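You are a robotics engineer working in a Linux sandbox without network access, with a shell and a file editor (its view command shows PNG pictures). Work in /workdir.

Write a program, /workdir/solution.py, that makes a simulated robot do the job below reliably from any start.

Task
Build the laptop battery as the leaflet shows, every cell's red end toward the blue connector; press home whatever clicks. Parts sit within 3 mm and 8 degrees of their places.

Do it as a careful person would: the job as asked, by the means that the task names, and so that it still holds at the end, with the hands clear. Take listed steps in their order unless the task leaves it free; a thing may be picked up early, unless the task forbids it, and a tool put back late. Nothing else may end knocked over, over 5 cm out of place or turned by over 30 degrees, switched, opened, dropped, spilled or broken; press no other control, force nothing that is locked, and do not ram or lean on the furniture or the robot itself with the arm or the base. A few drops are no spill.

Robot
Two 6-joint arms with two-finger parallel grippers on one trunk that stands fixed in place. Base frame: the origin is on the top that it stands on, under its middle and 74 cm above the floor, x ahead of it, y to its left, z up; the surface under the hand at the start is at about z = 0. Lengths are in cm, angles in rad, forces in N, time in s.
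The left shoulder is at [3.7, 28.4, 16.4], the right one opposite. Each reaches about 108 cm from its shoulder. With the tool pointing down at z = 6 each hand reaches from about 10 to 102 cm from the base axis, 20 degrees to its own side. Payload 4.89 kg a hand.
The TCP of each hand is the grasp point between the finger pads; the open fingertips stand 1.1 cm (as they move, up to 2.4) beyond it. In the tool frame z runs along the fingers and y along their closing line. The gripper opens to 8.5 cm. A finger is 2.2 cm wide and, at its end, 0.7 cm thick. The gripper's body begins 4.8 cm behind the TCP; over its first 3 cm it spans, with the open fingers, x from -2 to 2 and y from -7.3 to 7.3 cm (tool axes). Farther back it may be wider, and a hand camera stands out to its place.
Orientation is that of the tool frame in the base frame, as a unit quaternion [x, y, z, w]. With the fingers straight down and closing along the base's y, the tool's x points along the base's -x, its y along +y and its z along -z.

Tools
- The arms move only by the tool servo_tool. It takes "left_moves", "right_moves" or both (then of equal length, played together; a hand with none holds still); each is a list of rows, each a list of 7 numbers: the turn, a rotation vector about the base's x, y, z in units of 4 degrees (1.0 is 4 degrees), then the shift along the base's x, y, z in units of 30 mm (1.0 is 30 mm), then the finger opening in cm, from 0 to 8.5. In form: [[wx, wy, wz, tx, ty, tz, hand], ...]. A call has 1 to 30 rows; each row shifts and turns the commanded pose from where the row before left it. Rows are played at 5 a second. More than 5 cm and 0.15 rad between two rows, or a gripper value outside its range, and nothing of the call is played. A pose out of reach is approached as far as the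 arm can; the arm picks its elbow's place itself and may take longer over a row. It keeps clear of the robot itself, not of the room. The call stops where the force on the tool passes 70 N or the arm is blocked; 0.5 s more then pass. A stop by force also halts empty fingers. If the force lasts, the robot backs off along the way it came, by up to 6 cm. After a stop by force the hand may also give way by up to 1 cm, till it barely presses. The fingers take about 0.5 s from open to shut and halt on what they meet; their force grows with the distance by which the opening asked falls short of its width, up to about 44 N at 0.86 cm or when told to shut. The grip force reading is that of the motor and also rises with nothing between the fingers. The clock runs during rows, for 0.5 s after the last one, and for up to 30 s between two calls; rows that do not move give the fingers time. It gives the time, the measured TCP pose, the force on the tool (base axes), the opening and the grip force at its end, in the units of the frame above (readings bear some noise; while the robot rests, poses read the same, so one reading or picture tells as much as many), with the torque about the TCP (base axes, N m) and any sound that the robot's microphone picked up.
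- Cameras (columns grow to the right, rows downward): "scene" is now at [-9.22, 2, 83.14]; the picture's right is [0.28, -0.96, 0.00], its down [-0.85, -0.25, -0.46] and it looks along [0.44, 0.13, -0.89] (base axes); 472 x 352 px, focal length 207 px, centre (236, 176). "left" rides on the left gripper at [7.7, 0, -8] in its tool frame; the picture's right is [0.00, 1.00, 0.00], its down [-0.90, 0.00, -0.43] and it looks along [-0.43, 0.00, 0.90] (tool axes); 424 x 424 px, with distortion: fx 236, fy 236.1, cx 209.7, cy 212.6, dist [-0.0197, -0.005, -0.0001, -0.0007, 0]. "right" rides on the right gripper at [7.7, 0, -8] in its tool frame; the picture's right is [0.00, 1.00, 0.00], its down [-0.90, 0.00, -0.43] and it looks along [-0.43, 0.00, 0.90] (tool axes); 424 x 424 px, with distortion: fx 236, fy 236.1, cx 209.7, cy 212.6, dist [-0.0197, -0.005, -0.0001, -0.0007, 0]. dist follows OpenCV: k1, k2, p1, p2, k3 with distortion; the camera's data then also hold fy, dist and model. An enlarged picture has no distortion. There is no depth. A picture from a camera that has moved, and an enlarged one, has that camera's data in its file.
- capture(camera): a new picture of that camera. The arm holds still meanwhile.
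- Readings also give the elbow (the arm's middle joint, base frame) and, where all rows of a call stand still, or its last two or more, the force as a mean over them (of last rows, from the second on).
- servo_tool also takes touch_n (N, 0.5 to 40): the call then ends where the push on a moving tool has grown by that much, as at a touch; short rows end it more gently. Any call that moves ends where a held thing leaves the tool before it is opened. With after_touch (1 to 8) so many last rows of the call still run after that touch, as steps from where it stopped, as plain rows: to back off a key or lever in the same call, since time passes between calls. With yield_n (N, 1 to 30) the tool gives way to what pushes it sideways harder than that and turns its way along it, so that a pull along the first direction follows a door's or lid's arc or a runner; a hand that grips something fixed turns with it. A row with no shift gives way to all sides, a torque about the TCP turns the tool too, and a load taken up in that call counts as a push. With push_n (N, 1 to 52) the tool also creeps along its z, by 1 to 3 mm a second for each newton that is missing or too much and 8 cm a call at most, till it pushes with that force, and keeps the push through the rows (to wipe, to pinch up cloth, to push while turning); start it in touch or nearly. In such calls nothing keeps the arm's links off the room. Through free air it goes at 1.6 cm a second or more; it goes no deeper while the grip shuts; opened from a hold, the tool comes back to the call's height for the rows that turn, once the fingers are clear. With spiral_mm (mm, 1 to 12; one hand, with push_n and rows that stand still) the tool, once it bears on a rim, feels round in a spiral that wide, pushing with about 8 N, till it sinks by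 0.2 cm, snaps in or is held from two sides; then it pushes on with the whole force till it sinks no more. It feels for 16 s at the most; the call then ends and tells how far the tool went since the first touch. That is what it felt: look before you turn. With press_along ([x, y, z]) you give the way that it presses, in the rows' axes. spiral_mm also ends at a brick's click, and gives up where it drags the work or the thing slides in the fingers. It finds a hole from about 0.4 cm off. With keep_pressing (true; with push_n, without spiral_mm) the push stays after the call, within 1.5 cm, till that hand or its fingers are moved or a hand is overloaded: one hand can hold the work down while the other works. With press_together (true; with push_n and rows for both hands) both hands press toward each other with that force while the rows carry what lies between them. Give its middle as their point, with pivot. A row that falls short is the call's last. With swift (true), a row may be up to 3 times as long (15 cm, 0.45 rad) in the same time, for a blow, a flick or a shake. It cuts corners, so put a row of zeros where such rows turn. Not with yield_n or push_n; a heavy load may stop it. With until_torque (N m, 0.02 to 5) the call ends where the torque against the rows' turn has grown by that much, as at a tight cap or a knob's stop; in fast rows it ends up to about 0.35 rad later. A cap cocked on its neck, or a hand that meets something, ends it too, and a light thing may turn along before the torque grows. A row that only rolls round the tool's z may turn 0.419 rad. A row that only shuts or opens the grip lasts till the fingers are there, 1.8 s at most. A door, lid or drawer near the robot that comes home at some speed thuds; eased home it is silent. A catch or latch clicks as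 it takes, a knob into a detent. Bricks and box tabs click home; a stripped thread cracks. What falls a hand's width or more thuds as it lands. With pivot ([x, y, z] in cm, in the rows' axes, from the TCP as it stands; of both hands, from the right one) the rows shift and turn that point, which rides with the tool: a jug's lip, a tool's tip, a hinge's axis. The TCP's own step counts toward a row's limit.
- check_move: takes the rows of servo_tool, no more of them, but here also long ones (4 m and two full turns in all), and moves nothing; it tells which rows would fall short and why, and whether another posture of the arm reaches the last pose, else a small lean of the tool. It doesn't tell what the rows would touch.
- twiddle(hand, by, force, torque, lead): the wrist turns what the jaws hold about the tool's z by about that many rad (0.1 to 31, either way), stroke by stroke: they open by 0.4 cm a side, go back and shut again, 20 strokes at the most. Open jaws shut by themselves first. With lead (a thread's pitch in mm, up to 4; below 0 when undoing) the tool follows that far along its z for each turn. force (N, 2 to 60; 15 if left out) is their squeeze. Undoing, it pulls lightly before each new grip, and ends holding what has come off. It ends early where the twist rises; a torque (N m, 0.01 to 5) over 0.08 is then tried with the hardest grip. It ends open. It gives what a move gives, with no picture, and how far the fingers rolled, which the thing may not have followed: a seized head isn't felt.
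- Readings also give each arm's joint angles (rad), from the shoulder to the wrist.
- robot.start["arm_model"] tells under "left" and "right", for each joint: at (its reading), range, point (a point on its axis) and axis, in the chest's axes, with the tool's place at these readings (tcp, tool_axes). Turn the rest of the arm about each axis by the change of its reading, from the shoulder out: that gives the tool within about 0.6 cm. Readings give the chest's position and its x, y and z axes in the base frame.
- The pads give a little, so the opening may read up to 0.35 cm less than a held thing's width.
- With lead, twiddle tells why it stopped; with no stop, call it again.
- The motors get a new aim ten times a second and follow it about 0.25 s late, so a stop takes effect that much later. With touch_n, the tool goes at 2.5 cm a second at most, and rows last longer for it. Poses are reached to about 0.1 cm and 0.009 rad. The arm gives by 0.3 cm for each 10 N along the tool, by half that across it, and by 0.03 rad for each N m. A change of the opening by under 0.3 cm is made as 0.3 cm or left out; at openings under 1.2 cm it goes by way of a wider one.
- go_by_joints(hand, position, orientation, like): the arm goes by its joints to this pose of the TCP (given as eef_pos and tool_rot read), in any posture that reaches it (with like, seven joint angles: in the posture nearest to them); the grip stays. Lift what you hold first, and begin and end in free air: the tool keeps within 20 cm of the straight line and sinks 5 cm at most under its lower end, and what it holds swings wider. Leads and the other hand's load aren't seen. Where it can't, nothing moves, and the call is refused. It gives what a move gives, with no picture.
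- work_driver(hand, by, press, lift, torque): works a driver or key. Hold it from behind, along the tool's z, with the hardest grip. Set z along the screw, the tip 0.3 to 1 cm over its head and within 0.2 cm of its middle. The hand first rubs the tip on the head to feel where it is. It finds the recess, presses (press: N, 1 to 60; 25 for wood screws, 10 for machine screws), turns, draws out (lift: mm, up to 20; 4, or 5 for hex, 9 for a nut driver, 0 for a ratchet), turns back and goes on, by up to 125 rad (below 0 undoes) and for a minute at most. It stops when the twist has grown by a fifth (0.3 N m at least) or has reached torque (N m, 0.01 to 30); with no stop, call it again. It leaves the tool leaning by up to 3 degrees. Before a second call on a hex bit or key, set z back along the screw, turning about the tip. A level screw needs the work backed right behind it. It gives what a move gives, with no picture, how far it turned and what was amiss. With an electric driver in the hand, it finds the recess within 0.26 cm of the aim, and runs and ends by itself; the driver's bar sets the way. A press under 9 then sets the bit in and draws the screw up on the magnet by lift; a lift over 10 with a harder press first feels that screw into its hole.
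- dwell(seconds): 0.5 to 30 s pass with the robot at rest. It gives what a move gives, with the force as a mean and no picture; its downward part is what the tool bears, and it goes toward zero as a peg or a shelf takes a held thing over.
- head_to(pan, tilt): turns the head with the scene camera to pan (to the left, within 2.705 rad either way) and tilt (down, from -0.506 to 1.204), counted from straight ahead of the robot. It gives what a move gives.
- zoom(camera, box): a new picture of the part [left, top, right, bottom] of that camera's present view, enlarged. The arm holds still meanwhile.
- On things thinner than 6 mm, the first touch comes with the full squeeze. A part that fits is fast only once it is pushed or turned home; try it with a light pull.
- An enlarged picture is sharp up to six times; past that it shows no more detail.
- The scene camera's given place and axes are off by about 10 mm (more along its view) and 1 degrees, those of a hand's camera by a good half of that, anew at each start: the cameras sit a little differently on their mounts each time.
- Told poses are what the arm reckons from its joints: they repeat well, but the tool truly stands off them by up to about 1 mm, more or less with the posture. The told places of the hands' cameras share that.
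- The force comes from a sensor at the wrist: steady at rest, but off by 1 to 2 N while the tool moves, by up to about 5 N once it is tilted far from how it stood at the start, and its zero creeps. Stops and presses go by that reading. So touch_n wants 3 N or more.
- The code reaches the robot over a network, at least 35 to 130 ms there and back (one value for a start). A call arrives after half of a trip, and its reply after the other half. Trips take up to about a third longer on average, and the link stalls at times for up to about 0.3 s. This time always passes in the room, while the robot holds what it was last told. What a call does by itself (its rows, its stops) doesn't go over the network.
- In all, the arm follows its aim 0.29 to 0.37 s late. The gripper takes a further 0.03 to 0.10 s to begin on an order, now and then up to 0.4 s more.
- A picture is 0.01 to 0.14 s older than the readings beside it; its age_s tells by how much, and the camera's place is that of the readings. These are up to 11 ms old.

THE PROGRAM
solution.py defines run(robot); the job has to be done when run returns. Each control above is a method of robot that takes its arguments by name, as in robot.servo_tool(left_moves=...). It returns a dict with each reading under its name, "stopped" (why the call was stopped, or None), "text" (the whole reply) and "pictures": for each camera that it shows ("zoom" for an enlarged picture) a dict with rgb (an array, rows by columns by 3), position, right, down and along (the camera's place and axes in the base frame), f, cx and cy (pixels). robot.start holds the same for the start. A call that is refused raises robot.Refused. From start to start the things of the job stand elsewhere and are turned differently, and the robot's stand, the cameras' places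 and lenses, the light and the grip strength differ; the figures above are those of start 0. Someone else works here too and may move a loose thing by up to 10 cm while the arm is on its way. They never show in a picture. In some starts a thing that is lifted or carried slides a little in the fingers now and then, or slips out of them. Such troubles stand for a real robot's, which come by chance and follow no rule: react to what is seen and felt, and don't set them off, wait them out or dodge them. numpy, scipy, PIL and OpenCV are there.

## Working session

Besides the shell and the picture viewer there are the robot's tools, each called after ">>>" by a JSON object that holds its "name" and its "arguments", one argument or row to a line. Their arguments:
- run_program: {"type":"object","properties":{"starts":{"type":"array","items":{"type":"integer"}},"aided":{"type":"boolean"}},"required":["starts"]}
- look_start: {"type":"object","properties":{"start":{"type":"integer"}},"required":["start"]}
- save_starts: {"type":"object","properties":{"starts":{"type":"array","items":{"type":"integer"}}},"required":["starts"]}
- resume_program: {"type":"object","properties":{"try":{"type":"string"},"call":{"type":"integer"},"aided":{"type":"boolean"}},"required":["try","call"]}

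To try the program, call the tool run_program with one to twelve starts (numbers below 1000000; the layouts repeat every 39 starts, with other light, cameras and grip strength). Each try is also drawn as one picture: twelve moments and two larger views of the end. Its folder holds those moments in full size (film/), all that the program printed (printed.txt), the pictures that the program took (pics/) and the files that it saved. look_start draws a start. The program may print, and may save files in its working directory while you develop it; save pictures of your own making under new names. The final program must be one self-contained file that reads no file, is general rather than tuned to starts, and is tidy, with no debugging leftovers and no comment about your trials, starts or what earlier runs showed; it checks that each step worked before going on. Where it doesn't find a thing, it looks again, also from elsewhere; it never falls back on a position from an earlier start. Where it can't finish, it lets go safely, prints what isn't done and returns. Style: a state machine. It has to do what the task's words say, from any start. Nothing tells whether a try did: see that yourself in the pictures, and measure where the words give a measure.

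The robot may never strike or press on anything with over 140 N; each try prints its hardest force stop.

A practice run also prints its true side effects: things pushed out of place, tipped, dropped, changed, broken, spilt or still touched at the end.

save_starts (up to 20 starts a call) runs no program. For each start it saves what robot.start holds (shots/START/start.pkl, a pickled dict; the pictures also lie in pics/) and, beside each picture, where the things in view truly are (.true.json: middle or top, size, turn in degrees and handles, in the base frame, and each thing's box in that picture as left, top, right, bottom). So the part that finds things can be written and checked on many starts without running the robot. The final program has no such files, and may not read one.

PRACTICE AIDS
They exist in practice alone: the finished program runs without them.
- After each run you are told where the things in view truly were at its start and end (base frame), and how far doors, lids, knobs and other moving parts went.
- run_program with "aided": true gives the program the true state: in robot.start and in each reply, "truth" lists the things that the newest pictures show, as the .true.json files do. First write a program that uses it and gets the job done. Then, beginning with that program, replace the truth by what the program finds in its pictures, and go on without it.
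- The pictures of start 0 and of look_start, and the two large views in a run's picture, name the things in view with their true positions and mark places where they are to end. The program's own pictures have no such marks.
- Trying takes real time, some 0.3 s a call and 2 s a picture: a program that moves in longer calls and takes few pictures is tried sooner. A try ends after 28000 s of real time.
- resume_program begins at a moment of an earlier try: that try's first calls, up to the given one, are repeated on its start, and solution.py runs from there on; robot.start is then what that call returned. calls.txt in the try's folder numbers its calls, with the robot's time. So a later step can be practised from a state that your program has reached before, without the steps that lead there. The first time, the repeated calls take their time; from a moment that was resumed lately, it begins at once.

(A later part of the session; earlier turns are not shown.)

>>> {"name": "run_program", "arguments": {
  "starts": [430,433,436,439,442,445,448,451,454,457,460,463],
  "aided": true
}}

```text
start 430: the program ran to its end; ended at 1681 s after 1297 calls; force stops 0; side effects: none; picture: runs/079_start430/film.png
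truly, at the start (base frame, cm): green battery cell middle [17.5, 32.4, 1.9], turned -153.0 degrees; green battery cell middle [21.5, 22.8, 1.9], turned 30.0 degrees; green battery cell middle [29.0, 38.3, 1.9], turned -173.0 degrees; green battery cell middle [28.2, 23.7, 1.9], turned -90.0 degrees; green battery cell middle [38.2, 31.1, 1.9], turned 115.0 degrees; green battery cell middle [33.6, 23.7, 1.9], turned -90.0 degrees; protection board middle [21.8, 5.5, 2.0], turned -90.0 degrees; cell clamp middle [31.5, -22.9, 2.0], turned -86.0 degrees; connector block middle [41.1, -14.4, 1.6], turned 118.0 degrees; upper battery shell middle [39.5, 5.5, 1.8], turned -90.0 degrees; battery leaflet middle [56.8, -2.1, 13.3], turned -91.0 degrees
truly, at the end (base frame, cm): contact plate middle [29.5, -3.9, 2.1], turned -90.0 degrees; green battery cell middle [30.6, 6.4, 2.1], turned -90.0 degrees; connector block middle [30.4, -5.3, 2.5], turned 90.0 degrees; upper battery shell middle [29.8, 5.5, 2.8], turned -90.0 degrees
real 1840 s | 16 seen, off: [] | 11 notes: The cell clamp is not where it was expected. | The cell clamp is not home. | insert: the part slipped out of the fingers | The battery is built.

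start 433: the program ran to its end; ended at 1309 s after 1027 calls; force stops 0; side effects: none; picture: runs/079_start433/film.png
truly, at the start (base frame, cm): green battery cell middle [47.5, 42.0, 1.9], turned -177.0 degrees; green battery cell middle [46.2, 31.8, 1.9], turned 160.0 degrees; green battery cell middle [42.2, 27.0, 1.9], turned -14.0 degrees; cell clamp middle [36.5, -7.5, 2.0], turned -82.0 degrees; cell clamp middle [36.5, -12.7, 2.0], turned -100.0 degrees; cell clamp middle [36.5, -17.9, 2.0], turned -86.0 degrees; connector block middle [50.5, -4.6, 1.1], turned -10.0 degrees; thermal fuse middle [55.5, -13.9, 0.4], turned -20.0 degrees; upper battery shell middle [44.5, 10.5, 1.8], turned -90.0 degrees; battery leaflet middle [61.3, 10.5, 13.3], turned -90.0 degrees; lower battery shell middle [34.8, 10.5, 2.2], turned -90.0 degrees
truly, at the end (base frame, cm): contact plate middle [34.6, 1.1, 2.1], turned -90.0 degrees; green battery cell middle [33.6, 11.5, 2.1], turned -90.0 degrees; green battery cell middle [35.8, 4.6, 2.1], turned -90.0 degrees; green battery cell middle [35.8, 11.5, 2.1], turned -90.0 degrees; connector block middle [35.5, -0.3, 2.5], turned -90.0 degrees; upper battery shell middle [34.9, 10.6, 2.8], turned -90.0 degrees
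real 1443 s | 15 seen, off: [] | 2 notes: The cell clamp is not where it was expected. | The battery is built.

start 436: the program ran to its end; ended at 1215 s after 996 calls; force stops 0; side effects: none; picture: runs/079_start436/film.png
truly, at the start (base frame, cm): contact plate middle [28.3, -12.0, 1.9], turned -90.0 degrees; contact plate middle [28.3, -15.8, 1.9], turned -90.0 degrees; contact plate middle [28.3, -19.6, 1.9], turned -90.0 degrees; green battery cell middle [47.8, 29.7, 1.9], turned 81.0 degrees; green battery cell middle [22.4, 26.3, 1.9], turned -139.0 degrees; green battery cell middle [25.5, 36.2, 1.9], turned 92.0 degrees; green battery cell middle [33.2, 23.7, 1.9], turned -90.0 degrees; green battery cell middle [42.2, 38.6, 1.9], turned -25.0 degrees; green battery cell middle [38.6, 23.7, 1.9], turned -90.0 degrees; protection board middle [26.8, 5.5, 2.0], turned -90.0 degrees; cell clamp middle [36.5, -12.5, 2.0], turned -82.0 degrees; cell clamp middle [36.5, -17.7, 2.0], turned -100.0 degrees; cell clamp middle [36.5, -22.9, 2.0], turned -86.0 degrees; connector block middle [41.1, -14.5, 1.6], turned 85.0 degrees; thermal fuse middle [47.5, -24.1, 1.4], turned -9.0 degrees; upper battery shell middle [44.5, 5.5, 1.8], turned -90.0 degrees
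truly, at the end (base frame, cm): contact plate middle [34.6, 16.8, 2.1], turned -90.0 degrees; contact plate middle [34.7, 9.9, 2.1], turned -91.0 degrees; contact plate middle [34.7, -3.9, 2.1], turned -91.0 degrees; green battery cell middle [33.5, 13.3, 2.1], turned -90.0 degrees; green battery cell middle [35.7, -0.5, 2.1], turned -90.0 degrees; green battery cell middle [33.5, 6.4, 2.1], turned -90.0 degrees; green battery cell middle [35.8, 13.2, 2.1], turned -90.0 degrees; green battery cell middle [33.5, -0.4, 2.1], turned -90.0 degrees; green battery cell middle [35.8, 6.4, 2.1], turned -90.0 degrees; protection board middle [37.2, 6.5, 2.1], turned -90.0 degrees; connector block middle [35.5, -5.3, 2.5], turned -90.0 degrees; upper battery shell middle [34.9, 5.5, 2.8], turned -90.0 degrees
real 1381 s | 17 seen, off: [] | 1 notes: The battery is built.

start 439: the program ran to its end; ended at 883 s after 777 calls; force stops 0; side effects: pack cell1 on the floor; picture: runs/079_start439/film.png
truly, at the start (base frame, cm): green battery cell middle [42.6, 42.6, 1.9], turned -122.0 degrees; cell clamp middle [31.5, -7.5, 2.0], turned -82.0 degrees; cell clamp middle [31.5, -12.7, 2.0], turned -100.0 degrees; cell clamp middle [31.5, -17.9, 2.0], turned -86.0 degrees; connector block middle [36.0, -8.3, 1.6], turned 85.0 degrees; thermal fuse middle [45.3, -17.5, 0.4], turned -139.0 degrees; upper battery shell middle [39.5, 10.5, 1.8], turned -90.0 degrees; battery leaflet middle [57.7, 1.2, 13.3], turned -90.0 degrees
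truly, at the end (base frame, cm): contact plate middle [29.7, 21.8, 2.1], turned -90.0 degrees; contact plate middle [29.7, 14.8, 2.1], turned -90.0 degrees; contact plate middle [29.6, 7.9, 2.1], turned -90.0 degrees; contact plate middle [29.7, 1.0, 2.1], turned -90.0 degrees; green battery cell middle [28.5, 11.3, 2.1], turned -90.0 degrees; green battery cell middle [30.8, 4.4, 2.1], turned -90.0 degrees; green battery cell middle [30.7, 18.2, 2.1], turned -90.0 degrees; green battery cell middle [28.6, 18.2, 2.1], turned -89.0 degrees; green battery cell middle [30.8, 11.3, 2.1], turned -90.0 degrees; protection board middle [21.8, 10.5, 2.0], turned -90.0 degrees; cell clamp middle [31.5, -7.5, 2.0], turned -82.0 degrees; cell clamp middle [31.5, -12.7, 2.0], turned -100.0 degrees; cell clamp middle [31.5, -17.9, 2.0], turned -86.0 degrees; connector block middle [36.0, -8.3, 1.6], turned 5.0 degrees; thermal fuse middle [45.3, -17.5, 0.4], turned -139.0 degrees; upper battery shell middle [39.5, 10.5, 1.8], turned -90.0 degrees
real 906 s | 9 seen, off: [] | 6 notes: pick: the cell seems to have moved | The cell is not where it was expected. | A cell is nowhere to be found. | Not done: cell at (6.0, -1.4) cm from the shell's middle; thermal fuse

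start 442: the program ran to its end; ended at 1421 s after 1106 calls; force stops 0; side effects: none; picture: runs/079_start442/film.png
truly, at the start (base frame, cm): green battery cell middle [40.4, 40.0, 1.9], turned 168.0 degrees; green battery cell middle [37.1, 30.7, 1.9], turned 126.0 degrees; cell clamp middle [31.5, -7.5, 2.0], turned -82.0 degrees; cell clamp middle [31.5, -12.7, 2.0], turned -100.0 degrees; cell clamp middle [31.5, -17.9, 2.0], turned -86.0 degrees; connector block middle [41.3, -4.9, 1.6], turned 98.0 degrees; thermal fuse middle [41.1, -20.0, 1.4], turned -3.0 degrees; upper battery shell middle [39.5, 10.5, 1.8], turned -90.0 degrees; battery leaflet middle [57.4, 8.7, 13.3], turned -89.0 degrees
truly, at the end (base frame, cm): contact plate middle [29.6, 1.1, 2.1], turned -90.0 degrees; green battery cell middle [28.5, 18.4, 2.1], turned -90.0 degrees; green battery cell middle [30.6, 18.3, 2.1], turned -90.0 degrees; connector block middle [30.4, -0.3, 2.5], turned -90.0 degrees; upper battery shell middle [29.8, 10.6, 2.8], turned -90.0 degrees
real 1609 s | 15 seen, off: [] | 5 notes: pick: the cell seems to have moved | The cell is not where it was expected. | The thermal fuse is not where it was expected. | The battery is built.

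start 445: the program ran to its end; ended at 1265 s after 1020 calls; force stops 0; side effects: none; picture: runs/079_start445/film.png
truly, at the start (base frame, cm): contact plate middle [28.3, -7.0, 1.9], turned -90.0 degrees; green battery cell middle [51.9, 28.5, 0.9], turned -91.0 degrees; green battery cell middle [41.0, 39.6, 1.9], turned -91.0 degrees; green battery cell middle [42.9, 31.7, 1.9], turned -13.0 degrees; cell clamp middle [36.5, -7.5, 2.0], turned -82.0 degrees; connector block middle [45.7, -6.4, 1.6], turned 107.0 degrees; thermal fuse middle [45.8, -20.8, 1.4], turned -131.0 degrees; upper battery shell middle [44.5, 10.5, 1.8], turned -90.0 degrees; battery leaflet middle [62.4, 9.9, 13.3], turned -91.0 degrees; lower battery shell middle [34.8, 10.5, 2.2], turned -90.0 degrees; grey job board middle [35.3, 10.5, 1.0], turned -90.0 degrees; orange cloth middle [33.8, -48.1, 1.7], its own corners [[31.4, -44.2, 0.1], [26.1, -51.9, 0.3], [36.8, -56.6, 0.1], [44.6, -39.0, 0.1]], 29% lying open
truly, at the end (base frame, cm): contact plate middle [34.6, 21.8, 2.1], turned -90.0 degrees; contact plate middle [34.6, 14.9, 2.1], turned -91.0 degrees; contact plate middle [34.6, 8.1, 2.1], turned -90.0 degrees; contact plate middle [34.6, 1.1, 2.1], turned -90.0 degrees; green battery cell middle [35.7, 11.5, 2.1], turned -90.0 degrees; green battery cell middle [35.6, 18.3, 2.1], turned -90.0 degrees; protection board middle [37.2, 11.5, 2.2], turned -90.0 degrees; cell clamp middle [34.6, 16.3, 3.2], turned -90.0 degrees; connector block middle [35.5, -0.3, 2.5], turned 90.0 degrees; upper battery shell middle [34.9, 10.6, 2.8], turned -90.0 degrees
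real 1429 s | 17 seen, off: [] | 2 notes: set_aside: the part slipped out of the fingers | The battery is built.

start 448: the program ran to its end; ended at 1639 s after 1238 calls; force stops 0; side effects: none; picture: runs/079_start448/film.png
truly, at the start (base frame, cm): green battery cell middle [20.9, 30.8, 1.9], turned 92.0 degrees; green battery cell middle [26.4, 39.2, 1.9], turned -5.0 degrees; green battery cell middle [48.6, 28.4, 0.9], turned -138.0 degrees; green battery cell middle [28.2, 23.7, 1.9], turned -90.0 degrees; green battery cell middle [33.2, 37.7, 1.9], turned -77.0 degrees; green battery cell middle [37.6, 23.7, 1.9], turned 167.0 degrees; protection board middle [21.8, 5.5, 2.0], turned -90.0 degrees; thermal fuse middle [40.4, -24.3, 1.4], turned -3.0 degrees; upper battery shell middle [39.5, 5.5, 1.8], turned -90.0 degrees; battery leaflet middle [56.1, -1.2, 13.3], turned -90.0 degrees; lower battery shell middle [29.8, 5.5, 2.2], turned -90.0 degrees; grey job board middle [30.3, 5.5, 1.0], turned -90.0 degrees; orange cloth middle [28.8, -53.1, 1.7], its own corners [[26.4, -49.2, 0.1], [21.1, -56.9, 0.3], [31.8, -61.6, 0.1], [39.6, -44.0, 0.1]], 29% lying open
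truly, at the end (base frame, cm): contact plate middle [29.6, -3.8, 2.1], turned -91.0 degrees; green battery cell middle [28.4, 13.4, 2.1], turned -90.0 degrees; green battery cell middle [30.7, 6.5, 2.1], turned -90.0 degrees; connector block middle [30.4, -5.3, 2.5], turned 88.0 degrees; upper battery shell middle [29.8, 5.6, 2.8], turned -90.0 degrees
real 1886 s | 15 seen, off: [] | 3 notes: The cell clamp is not where it was expected. | The cell clamp is not where it was expected. | The battery is built.

start 451: the program ran to its end; ended at 1754 s after 1482 calls; force stops 0; side effects: none; picture: runs/079_start451/film.png
truly, at the start (base frame, cm): green battery cell middle [18.5, 37.3, 1.9], turned -122.0 degrees; green battery cell middle [8.9, -2.2, 0.9], turned -114.0 degrees; green battery cell middle [17.6, 29.4, 1.9], turned 83.0 degrees; green battery cell middle [31.8, 21.9, 1.9], turned 39.0 degrees; green battery cell middle [36.8, 35.4, 1.9], turned 140.0 degrees; green battery cell middle [40.5, 25.0, 1.9], turned -62.0 degrees; protection board middle [21.8, 5.5, 2.0], turned -90.0 degrees; cell clamp middle [31.5, -12.5, 2.0], turned -82.0 degrees; cell clamp middle [31.5, -17.7, 2.0], turned -100.0 degrees; cell clamp middle [31.5, -22.9, 2.0], turned -86.0 degrees; connector block middle [33.1, -9.3, 1.6], turned 103.0 degrees; thermal fuse middle [50.4, -20.0, 0.4], turned -82.0 degrees; upper battery shell middle [39.5, 5.5, 1.8], turned -90.0 degrees; battery leaflet middle [56.0, 4.6, 13.3], turned -89.0 degrees; lower battery shell middle [29.8, 5.5, 2.2], turned -90.0 degrees; grey job board middle [30.3, 5.5, 1.0], turned -90.0 degrees
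truly, at the end (base frame, cm): contact plate middle [29.5, -3.9, 2.1], turned -90.0 degrees; green battery cell middle [30.6, 13.4, 2.1], turned -90.0 degrees; green battery cell middle [28.4, 13.4, 2.1], turned -90.0 degrees; green battery cell middle [30.6, 6.4, 2.1], turned -90.0 degrees; connector block middle [30.3, -5.2, 2.5], turned -90.0 degrees; upper battery shell middle [29.7, 5.6, 2.8], turned -90.0 degrees
real 1995 s | 16 seen, off: [] | 6 notes: insert: the cell does not go in | The thermal fuse is not where it was expected. | The cell clamp is not where it was expected. | The battery is built.

start 454: the program ran to its end; ended at 1311 s after 1065 calls; force stops 0; side effects: none; picture: runs/079_start454/film.png
truly, at the start (base frame, cm): green battery cell middle [43.6, 38.5, 1.9], turned 111.0 degrees; green battery cell middle [44.5, 27.2, 1.9], turned -68.0 degrees; connector block middle [40.4, -4.0, 1.6], turned 47.0 degrees; thermal fuse middle [42.6, -31.4, 0.4], turned -30.0 degrees; upper battery shell middle [44.5, 10.5, 1.8], turned -90.0 degrees; battery leaflet middle [62.7, 11.2, 13.3], turned -90.0 degrees; lower battery shell middle [34.8, 10.5, 2.2], turned -90.0 degrees; grey job board middle [35.3, 10.5, 1.0], turned -90.0 degrees
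truly, at the end (base frame, cm): contact plate middle [34.6, 1.2, 2.1], turned -90.0 degrees; green battery cell middle [35.7, 4.6, 2.1], turned -90.0 degrees; green battery cell middle [35.7, 11.5, 2.1], turned -90.0 degrees; connector block middle [35.5, -0.3, 2.5], turned 90.0 degrees; upper battery shell middle [34.8, 10.6, 2.8], turned -90.0 degrees
real 1471 s | 15 seen, off: [] | 1 notes: The battery is built.

start 457: the program ran to its end; ended at 1598 s after 1372 calls; force stops 0; side effects: none; picture: runs/079_start457/film.png
truly, at the start (base frame, cm): green battery cell middle [17.8, 32.1, 1.9], turned 50.0 degrees; green battery cell middle [32.1, 37.7, 1.9], turned -124.0 degrees; green battery cell middle [28.0, 24.5, 1.9], turned -32.0 degrees; green battery cell middle [39.0, 38.1, 1.9], turned -54.0 degrees; green battery cell middle [42.2, 22.8, 1.9], turned 105.0 degrees; protection board middle [21.8, 5.5, 2.0], turned -90.0 degrees; cell clamp middle [31.5, -12.5, 2.0], turned -82.0 degrees; cell clamp middle [31.5, -17.7, 2.0], turned -100.0 degrees; cell clamp middle [31.5, -22.9, 2.0], turned -86.0 degrees; connector block middle [45.2, -10.6, 1.1], turned -19.0 degrees; thermal fuse middle [40.4, -25.1, 1.4], turned -171.0 degrees; upper battery shell middle [39.5, 5.5, 1.8], turned -90.0 degrees; battery leaflet middle [57.4, 5.3, 13.3], turned -89.0 degrees; lower battery shell middle [29.8, 5.5, 2.2], turned -90.0 degrees; grey job board middle [30.3, 5.5, 1.0], turned -90.0 degrees
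truly, at the end (base frame, cm): contact plate middle [29.5, -3.9, 2.1], turned 90.0 degrees; green battery cell middle [28.4, 6.3, 2.1], turned -90.0 degrees; green battery cell middle [30.7, 6.3, 2.1], turned -90.0 degrees; connector block middle [30.4, -5.4, 2.5], turned -90.0 degrees; upper battery shell middle [29.8, 5.5, 2.8], turned -90.0 degrees
real 1752 s | 15 seen, off: ['3:plate[-0.  -0.1  0. ] y0 t180'] | 8 notes: The thermal fuse is not where it was expected. | The cell clamp is not where it was expected. | The cell clamp is not where it was expected. | The battery is built.

start 460: the program ran to its end; ended at 1358 s after 1075 calls; force stops 0; side effects: none; picture: runs/079_start460/film.png
truly, at the start (base frame, cm): green battery cell middle [42.2, 34.9, 1.9], turned -102.0 degrees; green battery cell middle [37.4, 29.0, 1.9], turned 92.0 degrees; green battery cell middle [33.6, 23.7, 1.9], turned -90.0 degrees; connector block middle [41.3, -10.3, 1.6], turned 24.0 degrees; upper battery shell middle [39.5, 5.5, 1.8], turned -90.0 degrees; battery leaflet middle [57.9, -2.6, 13.3], turned -89.0 degrees; lower battery shell middle [29.8, 5.5, 2.2], turned -90.0 degrees; grey job board middle [30.3, 5.5, 1.0], turned -90.0 degrees; orange cloth middle [28.8, -53.1, 1.7], its own corners [[26.4, -49.2, 0.1], [21.1, -56.9, 0.3], [31.8, -61.6, 0.1], [39.6, -44.0, 0.1]], 29% lying open
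truly, at the end (base frame, cm): contact plate middle [29.5, -4.0, 2.1], turned -91.0 degrees; green battery cell middle [28.5, 6.4, 2.1], turned -90.0 degrees; green battery cell middle [30.7, -0.6, 2.1], turned -90.0 degrees; green battery cell middle [30.7, 6.4, 2.1], turned -90.0 degrees; connector block middle [30.4, -5.4, 2.5], turned -90.0 degrees; upper battery shell middle [29.8, 5.4, 2.8], turned -90.0 degrees
real 1484 s | 15 seen, off: [] | 3 notes: pick: the part slipped out of the fingers | The cell clamp is not where it was expected. | The battery is built.

start 463: the program ran to its end; ended at 1296 s after 1020 calls; force stops 0; side effects: none; picture: runs/079_start463/film.png
truly, at the start (base frame, cm): green battery cell middle [42.2, 23.2, 1.9], turned 65.0 degrees; cell clamp middle [31.5, -12.5, 2.0], turned -82.0 degrees; cell clamp middle [31.5, -17.7, 2.0], turned -100.0 degrees; cell clamp middle [31.5, -22.9, 2.0], turned -86.0 degrees; connector block middle [39.4, -9.8, 1.6], turned 92.0 degrees; thermal fuse middle [45.8, -26.5, 0.4], turned -3.0 degrees; upper battery shell middle [39.5, 5.5, 1.8], turned -90.0 degrees; battery leaflet middle [57.4, 2.5, 13.3], turned -91.0 degrees; orange cloth middle [28.8, -53.1, 1.7], its own corners [[26.4, -49.2, 0.1], [21.1, -56.9, 0.3], [31.8, -61.6, 0.1], [39.6, -44.0, 0.1]], 29% lying open; lower battery shell middle [29.8, 5.5, 2.2], turned -90.0 degrees; grey job board middle [30.3, 5.5, 1.0], turned -90.0 degrees
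truly, at the end (base frame, cm): contact plate middle [29.7, -3.9, 2.1], turned -90.0 degrees; green battery cell middle [30.7, 6.4, 2.1], turned -90.0 degrees; connector block middle [30.5, -5.3, 2.5], turned -90.0 degrees; upper battery shell middle [29.9, 5.6, 2.8], turned -90.0 degrees
real 1454 s | 15 seen, off: [] | 2 notes: The cell clamp is not where it was expected. | The battery is built.
```

```bash
cd /workdir; grep -v "^   #\|feel" runs/079_start439/trace.txt | cut -c1-230 | awk '/cell \[-7.75  0.85\]/{f=1} f' | head -90; sed -n 13p runs/079_start439/trace.txt
```

```text
[examine] t=342 call=263 cell [-7.75  0.85]
   recognise cell v[66, 67] #164 sup 0.88 [28.2  28.67  1.94] y-89.9 t0.0 R2[0. 0. 1.] T[28.2, 28.7, 1.9] y-90 t0
   take_in v66 {' fuse': -1}
   plan left fit cost 0.8 open 2.90 roll -78 z[-0.    0.17 -0.98] 1.8s
[pick] t=353 call=274 
   take w 1.80 (1.80) F [-1.1 -0.1  1.4]
[insert] t=367 call=281 
   HOLD cell truth-expected (tool axes) [ 0.08  0.05 -0.01] tilt 0; taken [ 0.03 -0.01 -0.03]
[press] t=385 call=292 
   heights [-0.04] snapped False
[check] t=392 call=296 
[examine] t=392 call=296 cell [-0.89  0.85]
   shell v70 [29.84 10.41  1.03] y-90.11 d[0.04 0.01] [29.9, 10.5, 2.2]
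   recognise cell v[72, 73] #194 sup 0.83 [37.1  28.23  1.91] y56.7 t0.0 R2[-0.  0.  1.] T[37.1, 28.3, 1.9] y57 t0
   take_in v72 {' fuse': -1}
   plan left fit cost 0.0 open 2.90 roll 57 z[-0. -0. -1.] 1.5s
[pick] t=403 call=309 
   take w 1.80 (1.80) F [-0.2 -0.2  0.6]
[insert] t=415 call=316 
   HOLD cell truth-expected (tool axes) [-0.13  0.05  0.01] tilt 0; taken [-0.18 -0.03  0.04]
[press] t=438 call=329 
   heights [-0.08] snapped False
[check] t=445 call=333 
[inspect_plate] t=445 call=333 
   shell v76 [29.83 10.43  1.03] y-90.07 d[-0.02 -0.01] [29.9, 10.5, 2.2]
   standing act plate v[78] #223 sup 0.81 [29.61  0.96  2.17] y-90.0 t1.2 R2[ 0.02 -0.    1.  ] T[29.7, 1.0, 2.1] y-90 t0
[examine] t=457 call=344 cell [5.97 0.85]
   recognise cell v[79, 80] #234 sup 0.82 [22.8  28.66  1.93] y90.0 t0.0 R2[-0.  0.  1.] T[22.8, 28.7, 1.9] y90 t0
   take_in v79 {' fuse': -1}
   plan left fit cost 1.2 open 2.90 roll 89 z[-0.26 -0.   -0.97] 1.8s
[pick] t=468 call=353 
   take w 1.84 (1.80) F [ 0.2 -0.5  1.3]
[insert] t=480 call=360 
   !! stopped in row 3 (left hand): the held thing left the tool; the commanded pose is now the measured one t=481.2 [24.09 28.45  8.1 ]
insert: the part slipped out of the fingers
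[recover] t=481 call=362 
   !! heard: thud t=483.7 [24.08 28.45  8.09]
[examine] t=486 call=365 cell [5.97 0.85]
   shell v82 [29.86 10.45  1.03] y-90.14 d[-0.02  0.03] [29.9, 10.5, 2.2]
   recognise cell v[84, 85] #255 sup 0.00 [23.58 28.51  1.93] y78.1 t0.0 R2[-0.  0.  1.] T[19.0, 35.9, 1.9] y-99 t0
[miss] t=498 call=377 
The cell is not where it was expected.
[search] t=498 call=377 cell [5.97 0.85]
   take_in v86 {'cell': 1, ' fuse': -1}
   take_in v87 {'cell': 1, ' fuse': -1}
   take_in v88 {'cell': 1, ' fuse': -1}
   take_in v89 {'cell': 1, ' fuse': -1}
   take_in v90 {'cell': 1, ' fuse': -1}
   take_in v91 {'cell': 1, ' fuse': -1}
   take_in v92 {'cell': 1, ' fuse': -1}
   take_in v93 {'cell': 1, ' fuse': -1}
   take_in v94 {'cell': 1, ' fuse': -1}
   take_in v95 {'cell': 1, ' fuse': -1}
   take_in v96 {'cell': 1, ' fuse': -1}
   take_in v97 {'cell': 1, ' fuse': -1}
   take_in v98 {'cell': 1, ' fuse': -1}
   take_in v99 {'cell': 1, ' fuse': -1}
   take_in v100 {'cell': 1, ' fuse': -1}
   take_in v101 {'cell': 1, ' fuse': -1}
   take_in v102 {'cell': 1, ' fuse': -1}
   take_in v103 {'cell': 1, ' fuse': -1}
   take_in v104 {'cell': 1, ' fuse': -1}
   take_in v105 {'cell': 1, ' fuse': -1}
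   take_in v106 {'cell': 1, ' fuse': -1}
   take_in v107 {'cell': 1, ' fuse': -1}
   take_in v108 {'cell': 1, ' fuse': -1}
   take_in v109 {'cell': 1, ' fuse': -1}
   take_in v110 {'cell': 1, ' fuse': -1}
   take_in v111 {'cell': 1, ' fuse': -1}
   take_in v112 {'cell': 1, ' fuse': -1}
   take_in v113 {'cell': 1, ' fuse': -1}
   take_in v114 {'cell': 1, ' fuse': -1}
   take_in v115 {'cell': 1, ' fuse': -1}
   take_in v116 {'cell': 1, ' fuse': -1}
   take_in v117 {'cell': 1, ' fuse': -1}
   take_in v118 {'cell': 1, ' fuse': -1}
   take_in v119 {'cell': 1, ' fuse': -1}
   take_in v120 {'cell': 1, ' fuse': -1}
   take_in v121 {'cell': 1, ' fuse': -1, 'ector': -1}
   NEW v121 connector [  1.49 -23.58   0.63] T[36.0, -8.3, 1.6] y47 t90
   take_in v122 {'cell': 1, ' fuse': -1, 'ector': -1}
   take_in v123 {'cell': 1, ' fuse': -1, 'ector': -1}
   take_in v124 {'cell': 1, ' fuse': -1, 'ector': -1}
   take_in v125 {'cell': 1, ' fuse': -1, 'ector': -1}
   take_in v126 {'cell': 1, ' fuse': -1, 'ector': -1}
   take_in v127 {'cell': 1, ' fuse': -1, 'ector': -1}
   take_in v128 {'cell': 1, ' fuse': -1, 'ector': -1}
   take_in v129 {'cell': 1, ' fuse': -1, 'ector': -1}
   take_in v130 {'cell': 1, ' fuse': -1, 'ector': -1}
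   take_in v131 {'cell': 1, ' fuse': -1, 'ector': -1}
    fuse [24.4 -7.4  1.4] 153; ector [36.1 -8.6  1.6] 146; clamp [31.5 -7.6  2. ] -82; plate [ 23.3 -18.5   1.8] 89; plate [ 23.3 -14.7   1.8] 90; plate [ 23.3 -10.9   1.8] 89; plate [23.2 -7.1  1.8] 89; clamp [ 31.5 -18.    2. ] -86; clamp [ 31.5 -12.8   2. ] -99; shell [39.4 14.1  2.2] 89;  fuse [ 45.2 -17.6   0.4] 137; board [21.7 11.   2. ] 90; cell [19.  35.8  2.2] -97; cell [22.8 28.5  1.7] 90; cell [28.2 28.6  1.9] -90; cell [37.1 28.3  2. ] 56; cell [27.6 47.5  0.7] -162; cell [42.7 42.6  1.8] -120
```

```bash
cd /workdir && for r in runs/079_*; do echo "== $r $(grep -c 'examine.*cell clamp' $r/trace.txt) exams; $(grep 'FINAL 1[345]' $r/trace.txt | awk '{print $(NF-1)"/"$NF}' | xargs)"; grep -B1 "SQUARE\|TWIST" $r/trace.txt | grep -v "^--\|feel" | sed -e 's/ell clamp v\[[0-9]*\]//' -e 's/d\[.*T\[/T[/' | tr '\n' ' ' | sed -e 's/  */ /g' -e 's/#[0-9]*//g' -e 's/\[[^]]*\]//g'; echo; done
```

```text
== runs/079_start430 12 exams; 0.0/0 0.0/0
 TWIST 14  sup 0.97  y104.0 t1.1 T y-76 t0 SQUARE False  sup 0.96  y-90.0 t1.2 T y-90 t0 SQUARE True  sup 0.96  y90.1 t1.0 T y-90 t0 SQUARE True  sup 0.97  y90.5 t1.0 T y-89 t180 SQUARE True  sup 0.96  y90.3 t0.9 T y90 t0 SQUARE True 
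== runs/079_start433 5 exams; 0.0/0
  sup 0.96  y89.7 t1.0 T y-90 t0 SQUARE True  sup 0.97  y-89.8 t1.1 T y-90 t0 SQUARE True TWIST 7  sup 0.97  y96.8 t0.9 T y-83 t0 SQUARE False  sup 0.96  y89.7 t0.9 T y-90 t0 SQUARE True 
== runs/079_start436 4 exams; 0.0/0 0.0/0 1.0/0
  sup 0.98  y-90.2 t1.0 T y-90 t0 SQUARE True  sup 0.94  y-89.9 t0.9 T y-90 t0 SQUARE True TWIST 10  sup 0.96  y-80.1 t1.1 T y-80 t0 SQUARE False  sup 0.91  y-89.4 t0.7 T y-89 t0 SQUARE True 
== runs/079_start439 0 exams; 

== runs/079_start442 4 exams; 0.0/0
  sup 0.97  y90.1 t1.0 T y-90 t0 SQUARE True  sup 0.97  y-90.0 t1.2 T y-90 t0 SQUARE True TWIST 7  sup 0.97  y-83.4 t1.0 T y-83 t0 SQUARE False  sup 0.95  y90.5 t1.0 T y-89 t0 SQUARE True 
== runs/079_start445 4 exams; 0.0/0 0.0/0 0.0/0
  sup 0.97  y-89.8 t1.0 T y-90 t0 SQUARE True  sup 0.97  y-89.7 t1.0 T y-90 t0 SQUARE True TWIST -7  sup 0.97  y-96.7 t1.0 T y-97 t0 SQUARE False  sup 0.97  y90.1 t1.1 T y-90 t0 SQUARE True 
== runs/079_start448 6 exams; 0.0/0
  sup 0.97  y-90.0 t1.2 T y-90 t0 SQUARE True TWIST -10  sup 0.95  y-100.2 t1.2 T y-100 t0 SQUARE False  sup 0.98  y89.7 t1.1 T y-90 t0 SQUARE True  sup 0.88  y-90.2 t3.3 T y-90 t0 SQUARE True 
== runs/079_start451 5 exams; 0.0/0 0.0/0
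  sup 0.96  y-89.9 t0.9 T y-90 t0 SQUARE True TWIST -7  sup 0.96  y-96.8 t0.9 T y-97 t0 SQUARE False  sup 0.96  y-90.4 t0.9 T y-90 t0 SQUARE True  sup 0.92  y90.3 t0.9 T y-90 t0 SQUARE True 
== runs/079_start454 4 exams; 1.0/0
 TWIST 10  sup 0.97  y-79.9 t1.3 T y-80 t0 SQUARE False  sup 0.97  y-89.3 t1.3 T y-89 t0 SQUARE True  sup 0.97  y-90.0 t1.2 T y-90 t0 SQUARE True  sup 0.95  y90.2 t1.2 T y-90 t0 SQUARE True 
== runs/079_start457 6 exams; 0.0/0
  sup 0.98  y-89.8 t1.1 T y-90 t0 SQUARE True TWIST 10  sup 0.98  y-79.7 t1.1 T y-80 t0 SQUARE False  sup 0.97  y-90.4 t1.0 T y-90 t0 SQUARE True  sup 0.92  y90.0 t0.9 T y-90 t0 SQUARE True 
== runs/079_start460 5 exams; 0.0/0
  sup 0.97  y-90.0 t1.0 T y-90 t0 SQUARE True TWIST -14  sup 0.97  y-103.8 t1.1 T y-104 t0 SQUARE False  sup 0.97  y89.9 t0.9 T y-90 t0 SQUARE True  sup 0.98  y-89.9 t1.0 T y-90 t0 SQUARE True 
== runs/079_start463 5 exams; 0.0/0
  sup 0.98  y-89.8 t1.2 T y-90 t0 SQUARE True  sup 0.98  y-89.7 t1.3 T y-90 t0 SQUARE True TWIST -10  sup 0.97  y-100.3 t1.2 T y-100 t0 SQUARE False  sup 0.98  y-90.5 t1.1 T y-90 t0 SQUARE True 
```

```bash
cd /workdir && awk '/t=468 call=353/{f=1} /t=486/{f=0} f' runs/079_start439/trace.txt | cut -c1-230; sed -n 353,366p runs/079_start439/calls.txt; grep -n "TRAVEL_HEIGHT =\|FOLDED\b.*=" src/*.py; grep -h "held thing left" runs/0[5-7]*/trace.txt | awk '{print $NF, $(NF-1)}' | head -0; for f in runs/0[4-7]*/trace.txt; do awk -v F=$f '/^\[examine\]/{w=$4" "$5} /^\[/{s=$1} /held thing left/{ if (w ~ /^cell \[/) {sub(/.*t=/,""); print F, s, $0}}' $f; done
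```

```text
[pick] t=468 call=353 
   #237 cell v[81] sup 0.75 [22.77 28.68  1.93] y90.1 t0.0 d[-0.02  0.02  0.  ] w[-0.  -0.   0.1] T[22.8, 28.7, 1.9] y90 t0
   take w 1.84 (1.80) F [ 0.2 -0.5  1.3]
[insert] t=480 call=360 
   !! stopped in row 3 (left hand): the held thing left the tool; the commanded pose is now the measured one t=481.2 [24.09 28.45  8.1 ]
insert: the part slipped out of the fingers
[recover] t=481 call=362 
   !! heard: thud t=483.7 [24.08 28.45  8.09]
   feel (20,) free left [-0.03 -0.    0.07] F [ 0.1 -0.1 -0.6] w 0.6 
353 469.1 s check_move
354 470.6 s servo_tool
355 470.7 s zoom
356 472.4 s servo_tool
357 475.0 s servo_tool
358 476.4 s servo_tool
359 478.1 s servo_tool
360 479.5 s servo_tool
361 479.9 s check_move
362 481.2 s servo_tool
363 482.4 s servo_tool
364 483.7 s servo_tool
365 486.1 s servo_tool
366 486.3 s check_move
src/b_arm.py:13:FOLDED, SPAN, ROLL_RANGE = 17.5, 92, 169
src/b_arm.py:14:TRAVEL_HEIGHT = 9.5
runs/045_start162/trace.txt [insert] 595.4 [29.55  6.54  7.49]
runs/045_start163/trace.txt [insert] 563.8 [40.7  25.5   8.37]
runs/049_start173/trace.txt [pick] 399.4 [40.54 26.43  7.07]
runs/050_start176/trace.txt [insert] 448.4 [35.02 16.82  7.5 ]
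runs/050_start182/trace.txt [pick] 318.4 [28.1  23.69  5.2 ]
runs/050_start182/trace.txt [insert] 398.5 [24.45 18.42  8.32]
runs/050_start182/trace.txt [insert] 618.1 [34.56 27.9  12.49]
runs/050_start183/trace.txt [pick] 465.1 [37.81 34.02  6.97]
runs/050_start197/trace.txt [recover] 680.0 [18.76 36.95  6.07]
runs/054_start203/trace.txt [insert] 343.0 [35.74 18.22  7.91]
runs/054_start204/trace.txt [pick] 453.5 [18.86 27.82  7.  ]
runs/054_start212/trace.txt [insert] 486.7 [24.49 20.33  8.39]
runs/054_start212/trace.txt [insert] 621.1 [25.37 29.28  7.41]
runs/055_start213/trace.txt [insert] 356.8 [29.41 21.11  8.26]
runs/055_start213/trace.txt [insert] 627.0 [40.16 23.69  8.34]
runs/055_start213/trace.txt [set_aside] 668.7 [45.93 29.49  6.26]
runs/055_start217/trace.txt [pick] 373.1 [31.8  21.88  7.05]
runs/055_start217/trace.txt [insert] 453.4 [35.17 19.94  7.6 ]
runs/055_start217/trace.txt [insert] 483.4 [35.25 14.01  7.62]
runs/055_start217/trace.txt [insert] 750.5 [35.92 28.28  8.25]
runs/055_start217/trace.txt [pick] 777.0 [36.19 29.77  7.09]
runs/055_start218/trace.txt [pick] 368.7 [38.54 28.4   5.38]
runs/055_start235/trace.txt [insert] 686.7 [26.95 29.95  8.43]
runs/058_start237/trace.txt [insert] 618.4 [39.21 38.82  8.3 ]
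runs/058_start246/trace.txt [insert] 403.5 [29.56 22.02  8.35]
runs/058_start247/trace.txt [insert] 710.7 [35.59 26.24  8.3 ]
runs/059_start256/trace.txt [recover] 495.1 [36.91 35.46  4.57]
runs/059_start256/trace.txt [recover] 647.0 [ 6.37 -4.37  2.49]
runs/059_start256/trace.txt [recover] 717.2 [18.42 28.83  4.54]
runs/059_start257/trace.txt [insert] 344.8 [39.69 18.28  7.54]
runs/059_start257/trace.txt [pick] 560.2 [28.   37.51  7.11]
runs/059_start257/trace.txt [pick] 605.7 [51.31 35.19  6.08]
runs/059_start258/trace.txt [pick] 429.8 [42.28 20.36  5.2 ]
runs/061_start261/trace.txt [pick] 452.4 [37.88 34.01  6.98]
runs/061_start274/trace.txt [pick] 646.9 [38.18 31.06  6.98]
runs/061_start274/trace.txt [insert] 776.9 [35.19 17.49  8.3 ]
runs/063_start286/trace.txt [insert] 419.8 [27.14 28.28  8.22]
runs/063_start288/trace.txt [insert] 356.0 [32.36 32.61  8.27]
runs/065_start289/trace.txt [pick] 361.3 [42.85 31.61  7.02]
runs/065_start293/trace.txt [insert] 435.0 [27.02  6.41  8.26]
runs/065_start294/trace.txt [insert] 584.8 [36.67 24.62  8.02]
runs/065_start300/trace.txt [insert] 362.2 [31.46 18.31  8.3 ]
runs/069_start30/trace.txt [insert] 160.9 [30.64 12.37  7.67]
runs/070_start108/trace.txt [insert] 737.8 [40.19 32.38  8.21]
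runs/070_start108/trace.txt [pick] 769.9 [38.14 26.53  5.3 ]
runs/070_start68/trace.txt [insert] 419.6 [32.84 29.32  8.18]
runs/070_start69/trace.txt [insert] 429.9 [30.77 13.31  7.61]
runs/070_start73/trace.txt [pick] 423.5 [42.17 23.2   5.27]
runs/070_start73/trace.txt [insert] 456.1 [39.28 22.03  7.47]
runs/070_start74/trace.txt [insert] 480.9 [36.29 22.48  7.52]
runs/070_start74/trace.txt [insert] 622.6 [36.28 23.25  8.2 ]
runs/074_start108/trace.txt [insert] 632.5 [15.72 24.99  7.67]
runs/074_start293/trace.txt [pick] 577.8 [19.74 28.38  5.34]
runs/074_start55/trace.txt [pick] 539.1 [43.5  29.54  5.3 ]
runs/074_start60/trace.txt [pick] 437.9 [28.17 23.87  5.3 ]
runs/074_start60/trace.txt [insert] 523.8 [35.16 11.38  7.79]
runs/074_start60/trace.txt [insert] 908.2 [35.58 22.8   8.36]
runs/074_start60/trace.txt [pick] 942.4 [36.98 27.83  5.28]
runs/075_start68/trace.txt [insert] 594.6 [29.45 23.4   7.74]
runs/075_start74/trace.txt [pick] 658.5 [40.58 34.48  5.16]
runs/077_start44/trace.txt [pick] 1053.8 [23.38 31.01  5.22]
runs/077_start56/trace.txt [insert] 631.5 [26.38 22.77  8.21]
runs/077_start56/trace.txt [pick] 660.1 [27.93 23.51  7.03]
runs/077_start73/trace.txt [insert] 453.9 [26.59 13.14  8.15]
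runs/077_start73/trace.txt [set_aside] 766.6 [18.67 21.69  7.64]
runs/078_start432/trace.txt [pick] 438.8 [45.77 35.42  5.21]
runs/078_start438/trace.txt [insert] 472.1 [27.57 -0.97  8.36]
runs/078_start444/trace.txt [insert] 497.5 [27.74 32.07  8.38]
runs/078_start453/trace.txt [pick] 343.9 [32.73 20.92  7.13]
runs/078_start453/trace.txt [pick] 526.9 [28.73 30.58  7.59]
runs/078_start453/trace.txt [insert] 610.6 [26.95 26.32  7.7 ]
runs/078_start459/trace.txt [pick] 524.6 [24.13 28.41  6.87]
runs/078_start459/trace.txt [insert] 609.4 [34.68 25.15  8.14]
runs/079_start430/trace.txt [pick] 374.4 [28.14 23.67  7.  ]
runs/079_start439/trace.txt [insert] 481.2 [24.09 28.45  8.1 ]
runs/079_start442/trace.txt [insert] 424.6 [28.38 29.25  8.26]
runs/079_start445/trace.txt [set_aside] 485.0 [45.66 29.49  6.18]
```

View /workdir/runs/079_start439/film.png

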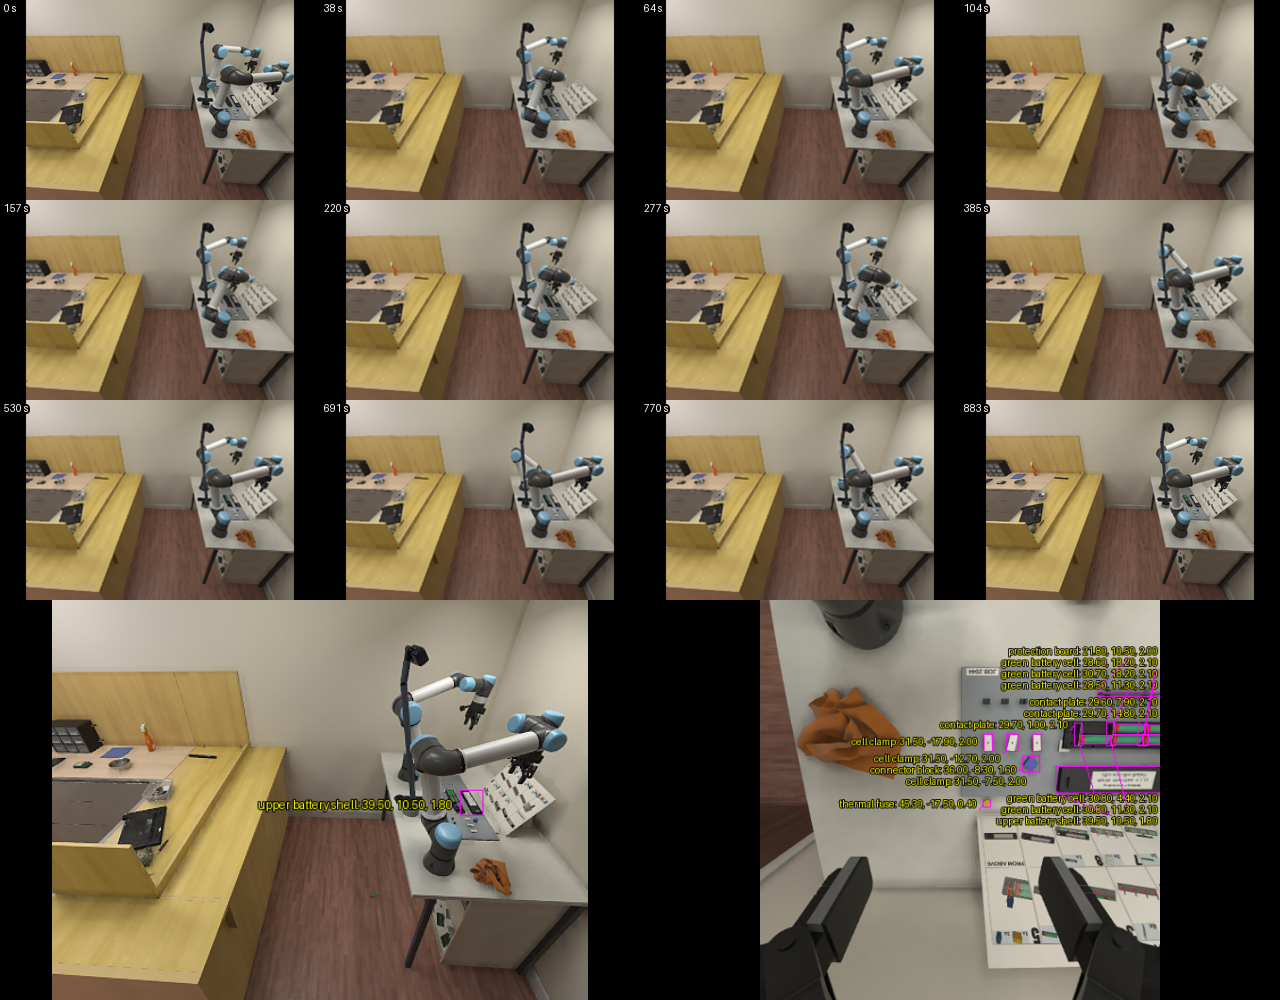

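```bash
cd /workdir && grep -n "^\[\|^[a-zA-Z]\|!!\|plan\|TILT" runs/079_start457/trace.txt | cut -c1-170 | grep -v "check\]\|press\]\|pick\]\|insert\]" | sed -n 1,110p
```

```text
1:[survey] t=0 call=0 
2:[calibrate] t=5 call=5 
5:[take_stock] t=57 call=58 
14:[sound] t=66 call=74 
19:[examine] t=89 call=84 contact plate [-11.18  -0.25]
23:   plan right fit cost 0.0 open 5.60 roll 52 z[ 0. -0. -1.] 3.6s
39:[examine] t=169 call=140 contact plate [-4.32 -0.25]
42:   plan right fit cost 0.0 open 5.60 roll 58 z[ 0.  0. -1.] 3.1s
58:[examine] t=230 call=185 contact plate [ 2.54 -0.25]
61:   plan right fit cost 0.0 open 5.60 roll 65 z[ 0.  0. -1.] 2.4s
77:[examine] t=285 call=226 contact plate [ 9.4  -0.25]
80:   plan right fit cost 1.0 open 5.60 roll 61 z[-0.   -0.21 -0.98] 2.1s
85:   !! stopped in row 7 (right hand): the held thing left the tool; the commanded pose is now the measured one t=319.7 [ 24.33 -11.81   8.02]
86:insert: the part slipped out of the fingers
87:[recover] t=320 call=251 
89:[examine] t=324 call=254 contact plate [ 9.4  -0.25]
92:[miss] t=341 call=269 
93:The contact plate is not where it was expected.
94:[search] t=341 call=269 contact plate [ 9.4  -0.25]
97:[examine] t=345 call=272 contact plate [ 9.4  -0.25]
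99:[miss] t=356 call=283 
100:The contact plate is not where it was expected.
101:[search] t=356 call=283 contact plate [ 9.4  -0.25]
166:[search] t=437 call=404 contact plate [ 9.4  -0.25]
169:[examine] t=442 call=409 contact plate [ 9.4  -0.25]
174:   plan right fit cost 1.0 open 5.60 roll 68 z[-0.01  0.17 -0.99] 3.2s
184:   TILT 3 0 -> 180 off 0.04 y 90.0 insert contact plate call 440 tool [ 8.92 -0.3   3.7 ] F [0.8 0.9 1.1] 
192:[inspect_plate] t=513 call=456 
194:[inspect_plate] t=515 call=459 
196:[inspect_plate] t=517 call=462 
198:[inspect_plate] t=519 call=465 
200:[examine] t=520 call=468 cell [-7.75  0.85]
203:   plan left fit cost 0.0 open 2.90 roll -21 z[ 0.  0. -1.] 1.1s
217:[examine] t=564 call=499 cell [-0.89  0.85]
221:   plan left fit cost 0.0 open 2.90 roll -66 z[-0.  0. -1.] 1.8s
235:[inspect_plate] t=616 call=537 
238:[examine] t=628 call=548 cell [5.97 0.85]
241:   plan left move cost 19.0 open 7.60 roll -21 z[-0.45  0.38 -0.81] 7.0s
245:[set_aside] t=659 call=578 
249:[examine] t=672 call=586 cell [5.97 0.85]
252:   plan left fit cost 0.0 open 2.90 roll 51 z[-0. -0. -1.] 2.7s
266:[examine] t=718 call=618 cell [-7.75 -1.35]
270:   plan left fit cost 0.8 open 2.90 roll 28 z[-0.1  -0.14 -0.98] 1.7s
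284:[examine] t=766 call=655 cell [-0.89 -1.35]
288:   plan left fit cost 0.0 open 2.90 roll -70 z[-0.  0. -1.] 0.6s
302:[examine] t=816 call=694 cell [ 5.97 -1.35]
306:   plan left move cost 19.0 open 7.60 roll -43 z[-0.63 -0.13 -0.77] 7.9s
310:[set_aside] t=848 call=744 
314:[examine] t=860 call=752 cell [ 5.97 -1.35]
317:   plan left fit cost 0.0 open 2.90 roll -101 z[-0. -0. -1.] 1.0s
331:[inspect_plate] t=901 call=782 
334:[examine] t=913 call=793 thermal fuse [10.88 -1.59]
336:[miss] t=921 call=802 
337:The thermal fuse is not where it was expected.
338:[examine] t=921 call=802 thermal fuse [10.88 -1.59]
340:[miss] t=928 call=811 
341:The thermal fuse is not where it was expected.
342:[examine] t=928 call=811 thermal fuse [10.88 -1.59]
345:   plan right roll cost 3.0 open 2.10 roll 68 z[ 0.09 -0.57 -0.82] 0.9s
349:[set_aside] t=951 call=830 
353:[examine] t=966 call=838 thermal fuse [10.88 -1.59]
356:   plan right fit cost 0.3 open 1.60 roll 70 z[ 0. -0. -1.] 1.3s
368:   !! heard: snap t=1016.5 [28.28 -5.32  5.5 ]
374:[examine] t=1024 call=885 connector [10.88  0.64]
378:   plan right move cost 10.0 open 2.10 roll 47 z[ 0. -0. -1.] 2.8s
382:[set_aside] t=1051 call=908 
386:[examine] t=1063 call=916 connector [10.88  0.64]
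389:   plan right roll cost 3.0 open 3.30 roll -32 z[ 0.57  0.   -0.82] 1.4s
393:[set_aside] t=1084 call=933 
397:[examine] t=1098 call=941 connector [10.88  0.64]
400:   plan right move cost 10.0 open 3.30 roll -8 z[-0. -0. -1.] 1.4s
404:[set_aside] t=1118 call=958 
408:[examine] t=1129 call=966 connector [10.88  0.64]
411:   plan right roll cost 5.0 open 3.30 roll -20 z[ 0.47 -0.   -0.88] 1.2s
415:[set_aside] t=1148 call=983 
419:[examine] t=1162 call=991 connector [10.88  0.64]
422:   plan right fit cost 0.3 open 3.30 roll -8 z[ 0.  0. -1.] 1.3s
439:   !! heard: snap t=1237.4 [30.44 -5.27  6.1 ]
444:[inspect_plate] t=1244 call=1053 
447:[inspect_plate] t=1252 call=1062 
449:[examine] t=1254 call=1065 protection board [-0.89  2.37]
453:   plan right fit cost 0.0 open 1.30 roll 34 z[ 0.  0. -1.] 1.0s
470:[inspect_circuit] t=1310 call=1113 
472:[examine] t=1311 call=1116 cell clamp [-5.78 -0.25]
475:   plan right fit cost 0.0 open 2.70 roll -21 z[-0.  0. -1.] 1.0s
489:   !! heard: snap t=1350.6 [29.46 11.37  5.86]
495:[examine] t=1358 call=1153 cell clamp [ 1.08 -0.25]
499:   plan right fit cost 0.0 open 2.70 roll -31 z[ 0. -0. -1.] 1.1s
512:[examine] t=1396 call=1189 cell clamp [ 1.08 -0.25]
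516:   plan right fit cost 0.0 open 2.70 roll -39 z[-0.   -0.09 -1.  ] grounded 1.0s
531:   !! heard: snap t=1441.1 [29.45  4.59  5.87]
536:[examine] t=1448 call=1237 cell clamp [ 7.95 -0.25]
539:[miss] t=1456 call=1249 
540:The cell clamp is not where it was expected.
541:[examine] t=1456 call=1249 cell clamp [ 7.95 -0.25]
543:[miss] t=1460 call=1255 
544:The cell clamp is not where it was expected.
545:[examine] t=1460 call=1255 cell clamp [ 7.95 -0.25]
548:   plan right fit cost 0.0 open 2.70 roll -8 z[ 0.  0. -1.] 1.0s
563:   !! heard: snap t=1500.2 [29.49 -2.27  5.85]
569:[inspect_plate] t=1508 call=1295 
572:[inspect_plate] t=1513 call=1304 
574:[inspect_plate] t=1515 call=1307 
576:[inspect_plate] t=1516 call=1310 
578:[inspect_circuit] t=1518 call=1313 
580:[examine] t=1520 call=1316 upper shell [ 0.05 -0.07]
583:   plan right fit cost 0.0 open 7.00 roll 48 z[-0. -0. -1.] 0.9s
593:   TILT B 0 -> 3 off 0.06 y -90.0 insert upper shell call 1340 tool [ 0.03 -0.02  4.59] F [0.5 0.6 1.8] 
595:   TILT B 3 -> 0 off -0.04 y -90.0 insert upper shell call 1341 tool [ 0.07 -0.13  4.57] F [-0.6  1.4  0. ] 
596:   TILT 3 180 -> 177 off 0.21 y 90.0 insert upper shell call 1345 tool [0.05 0.   3.71] F [-0.4  1.5  2.2] 
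```

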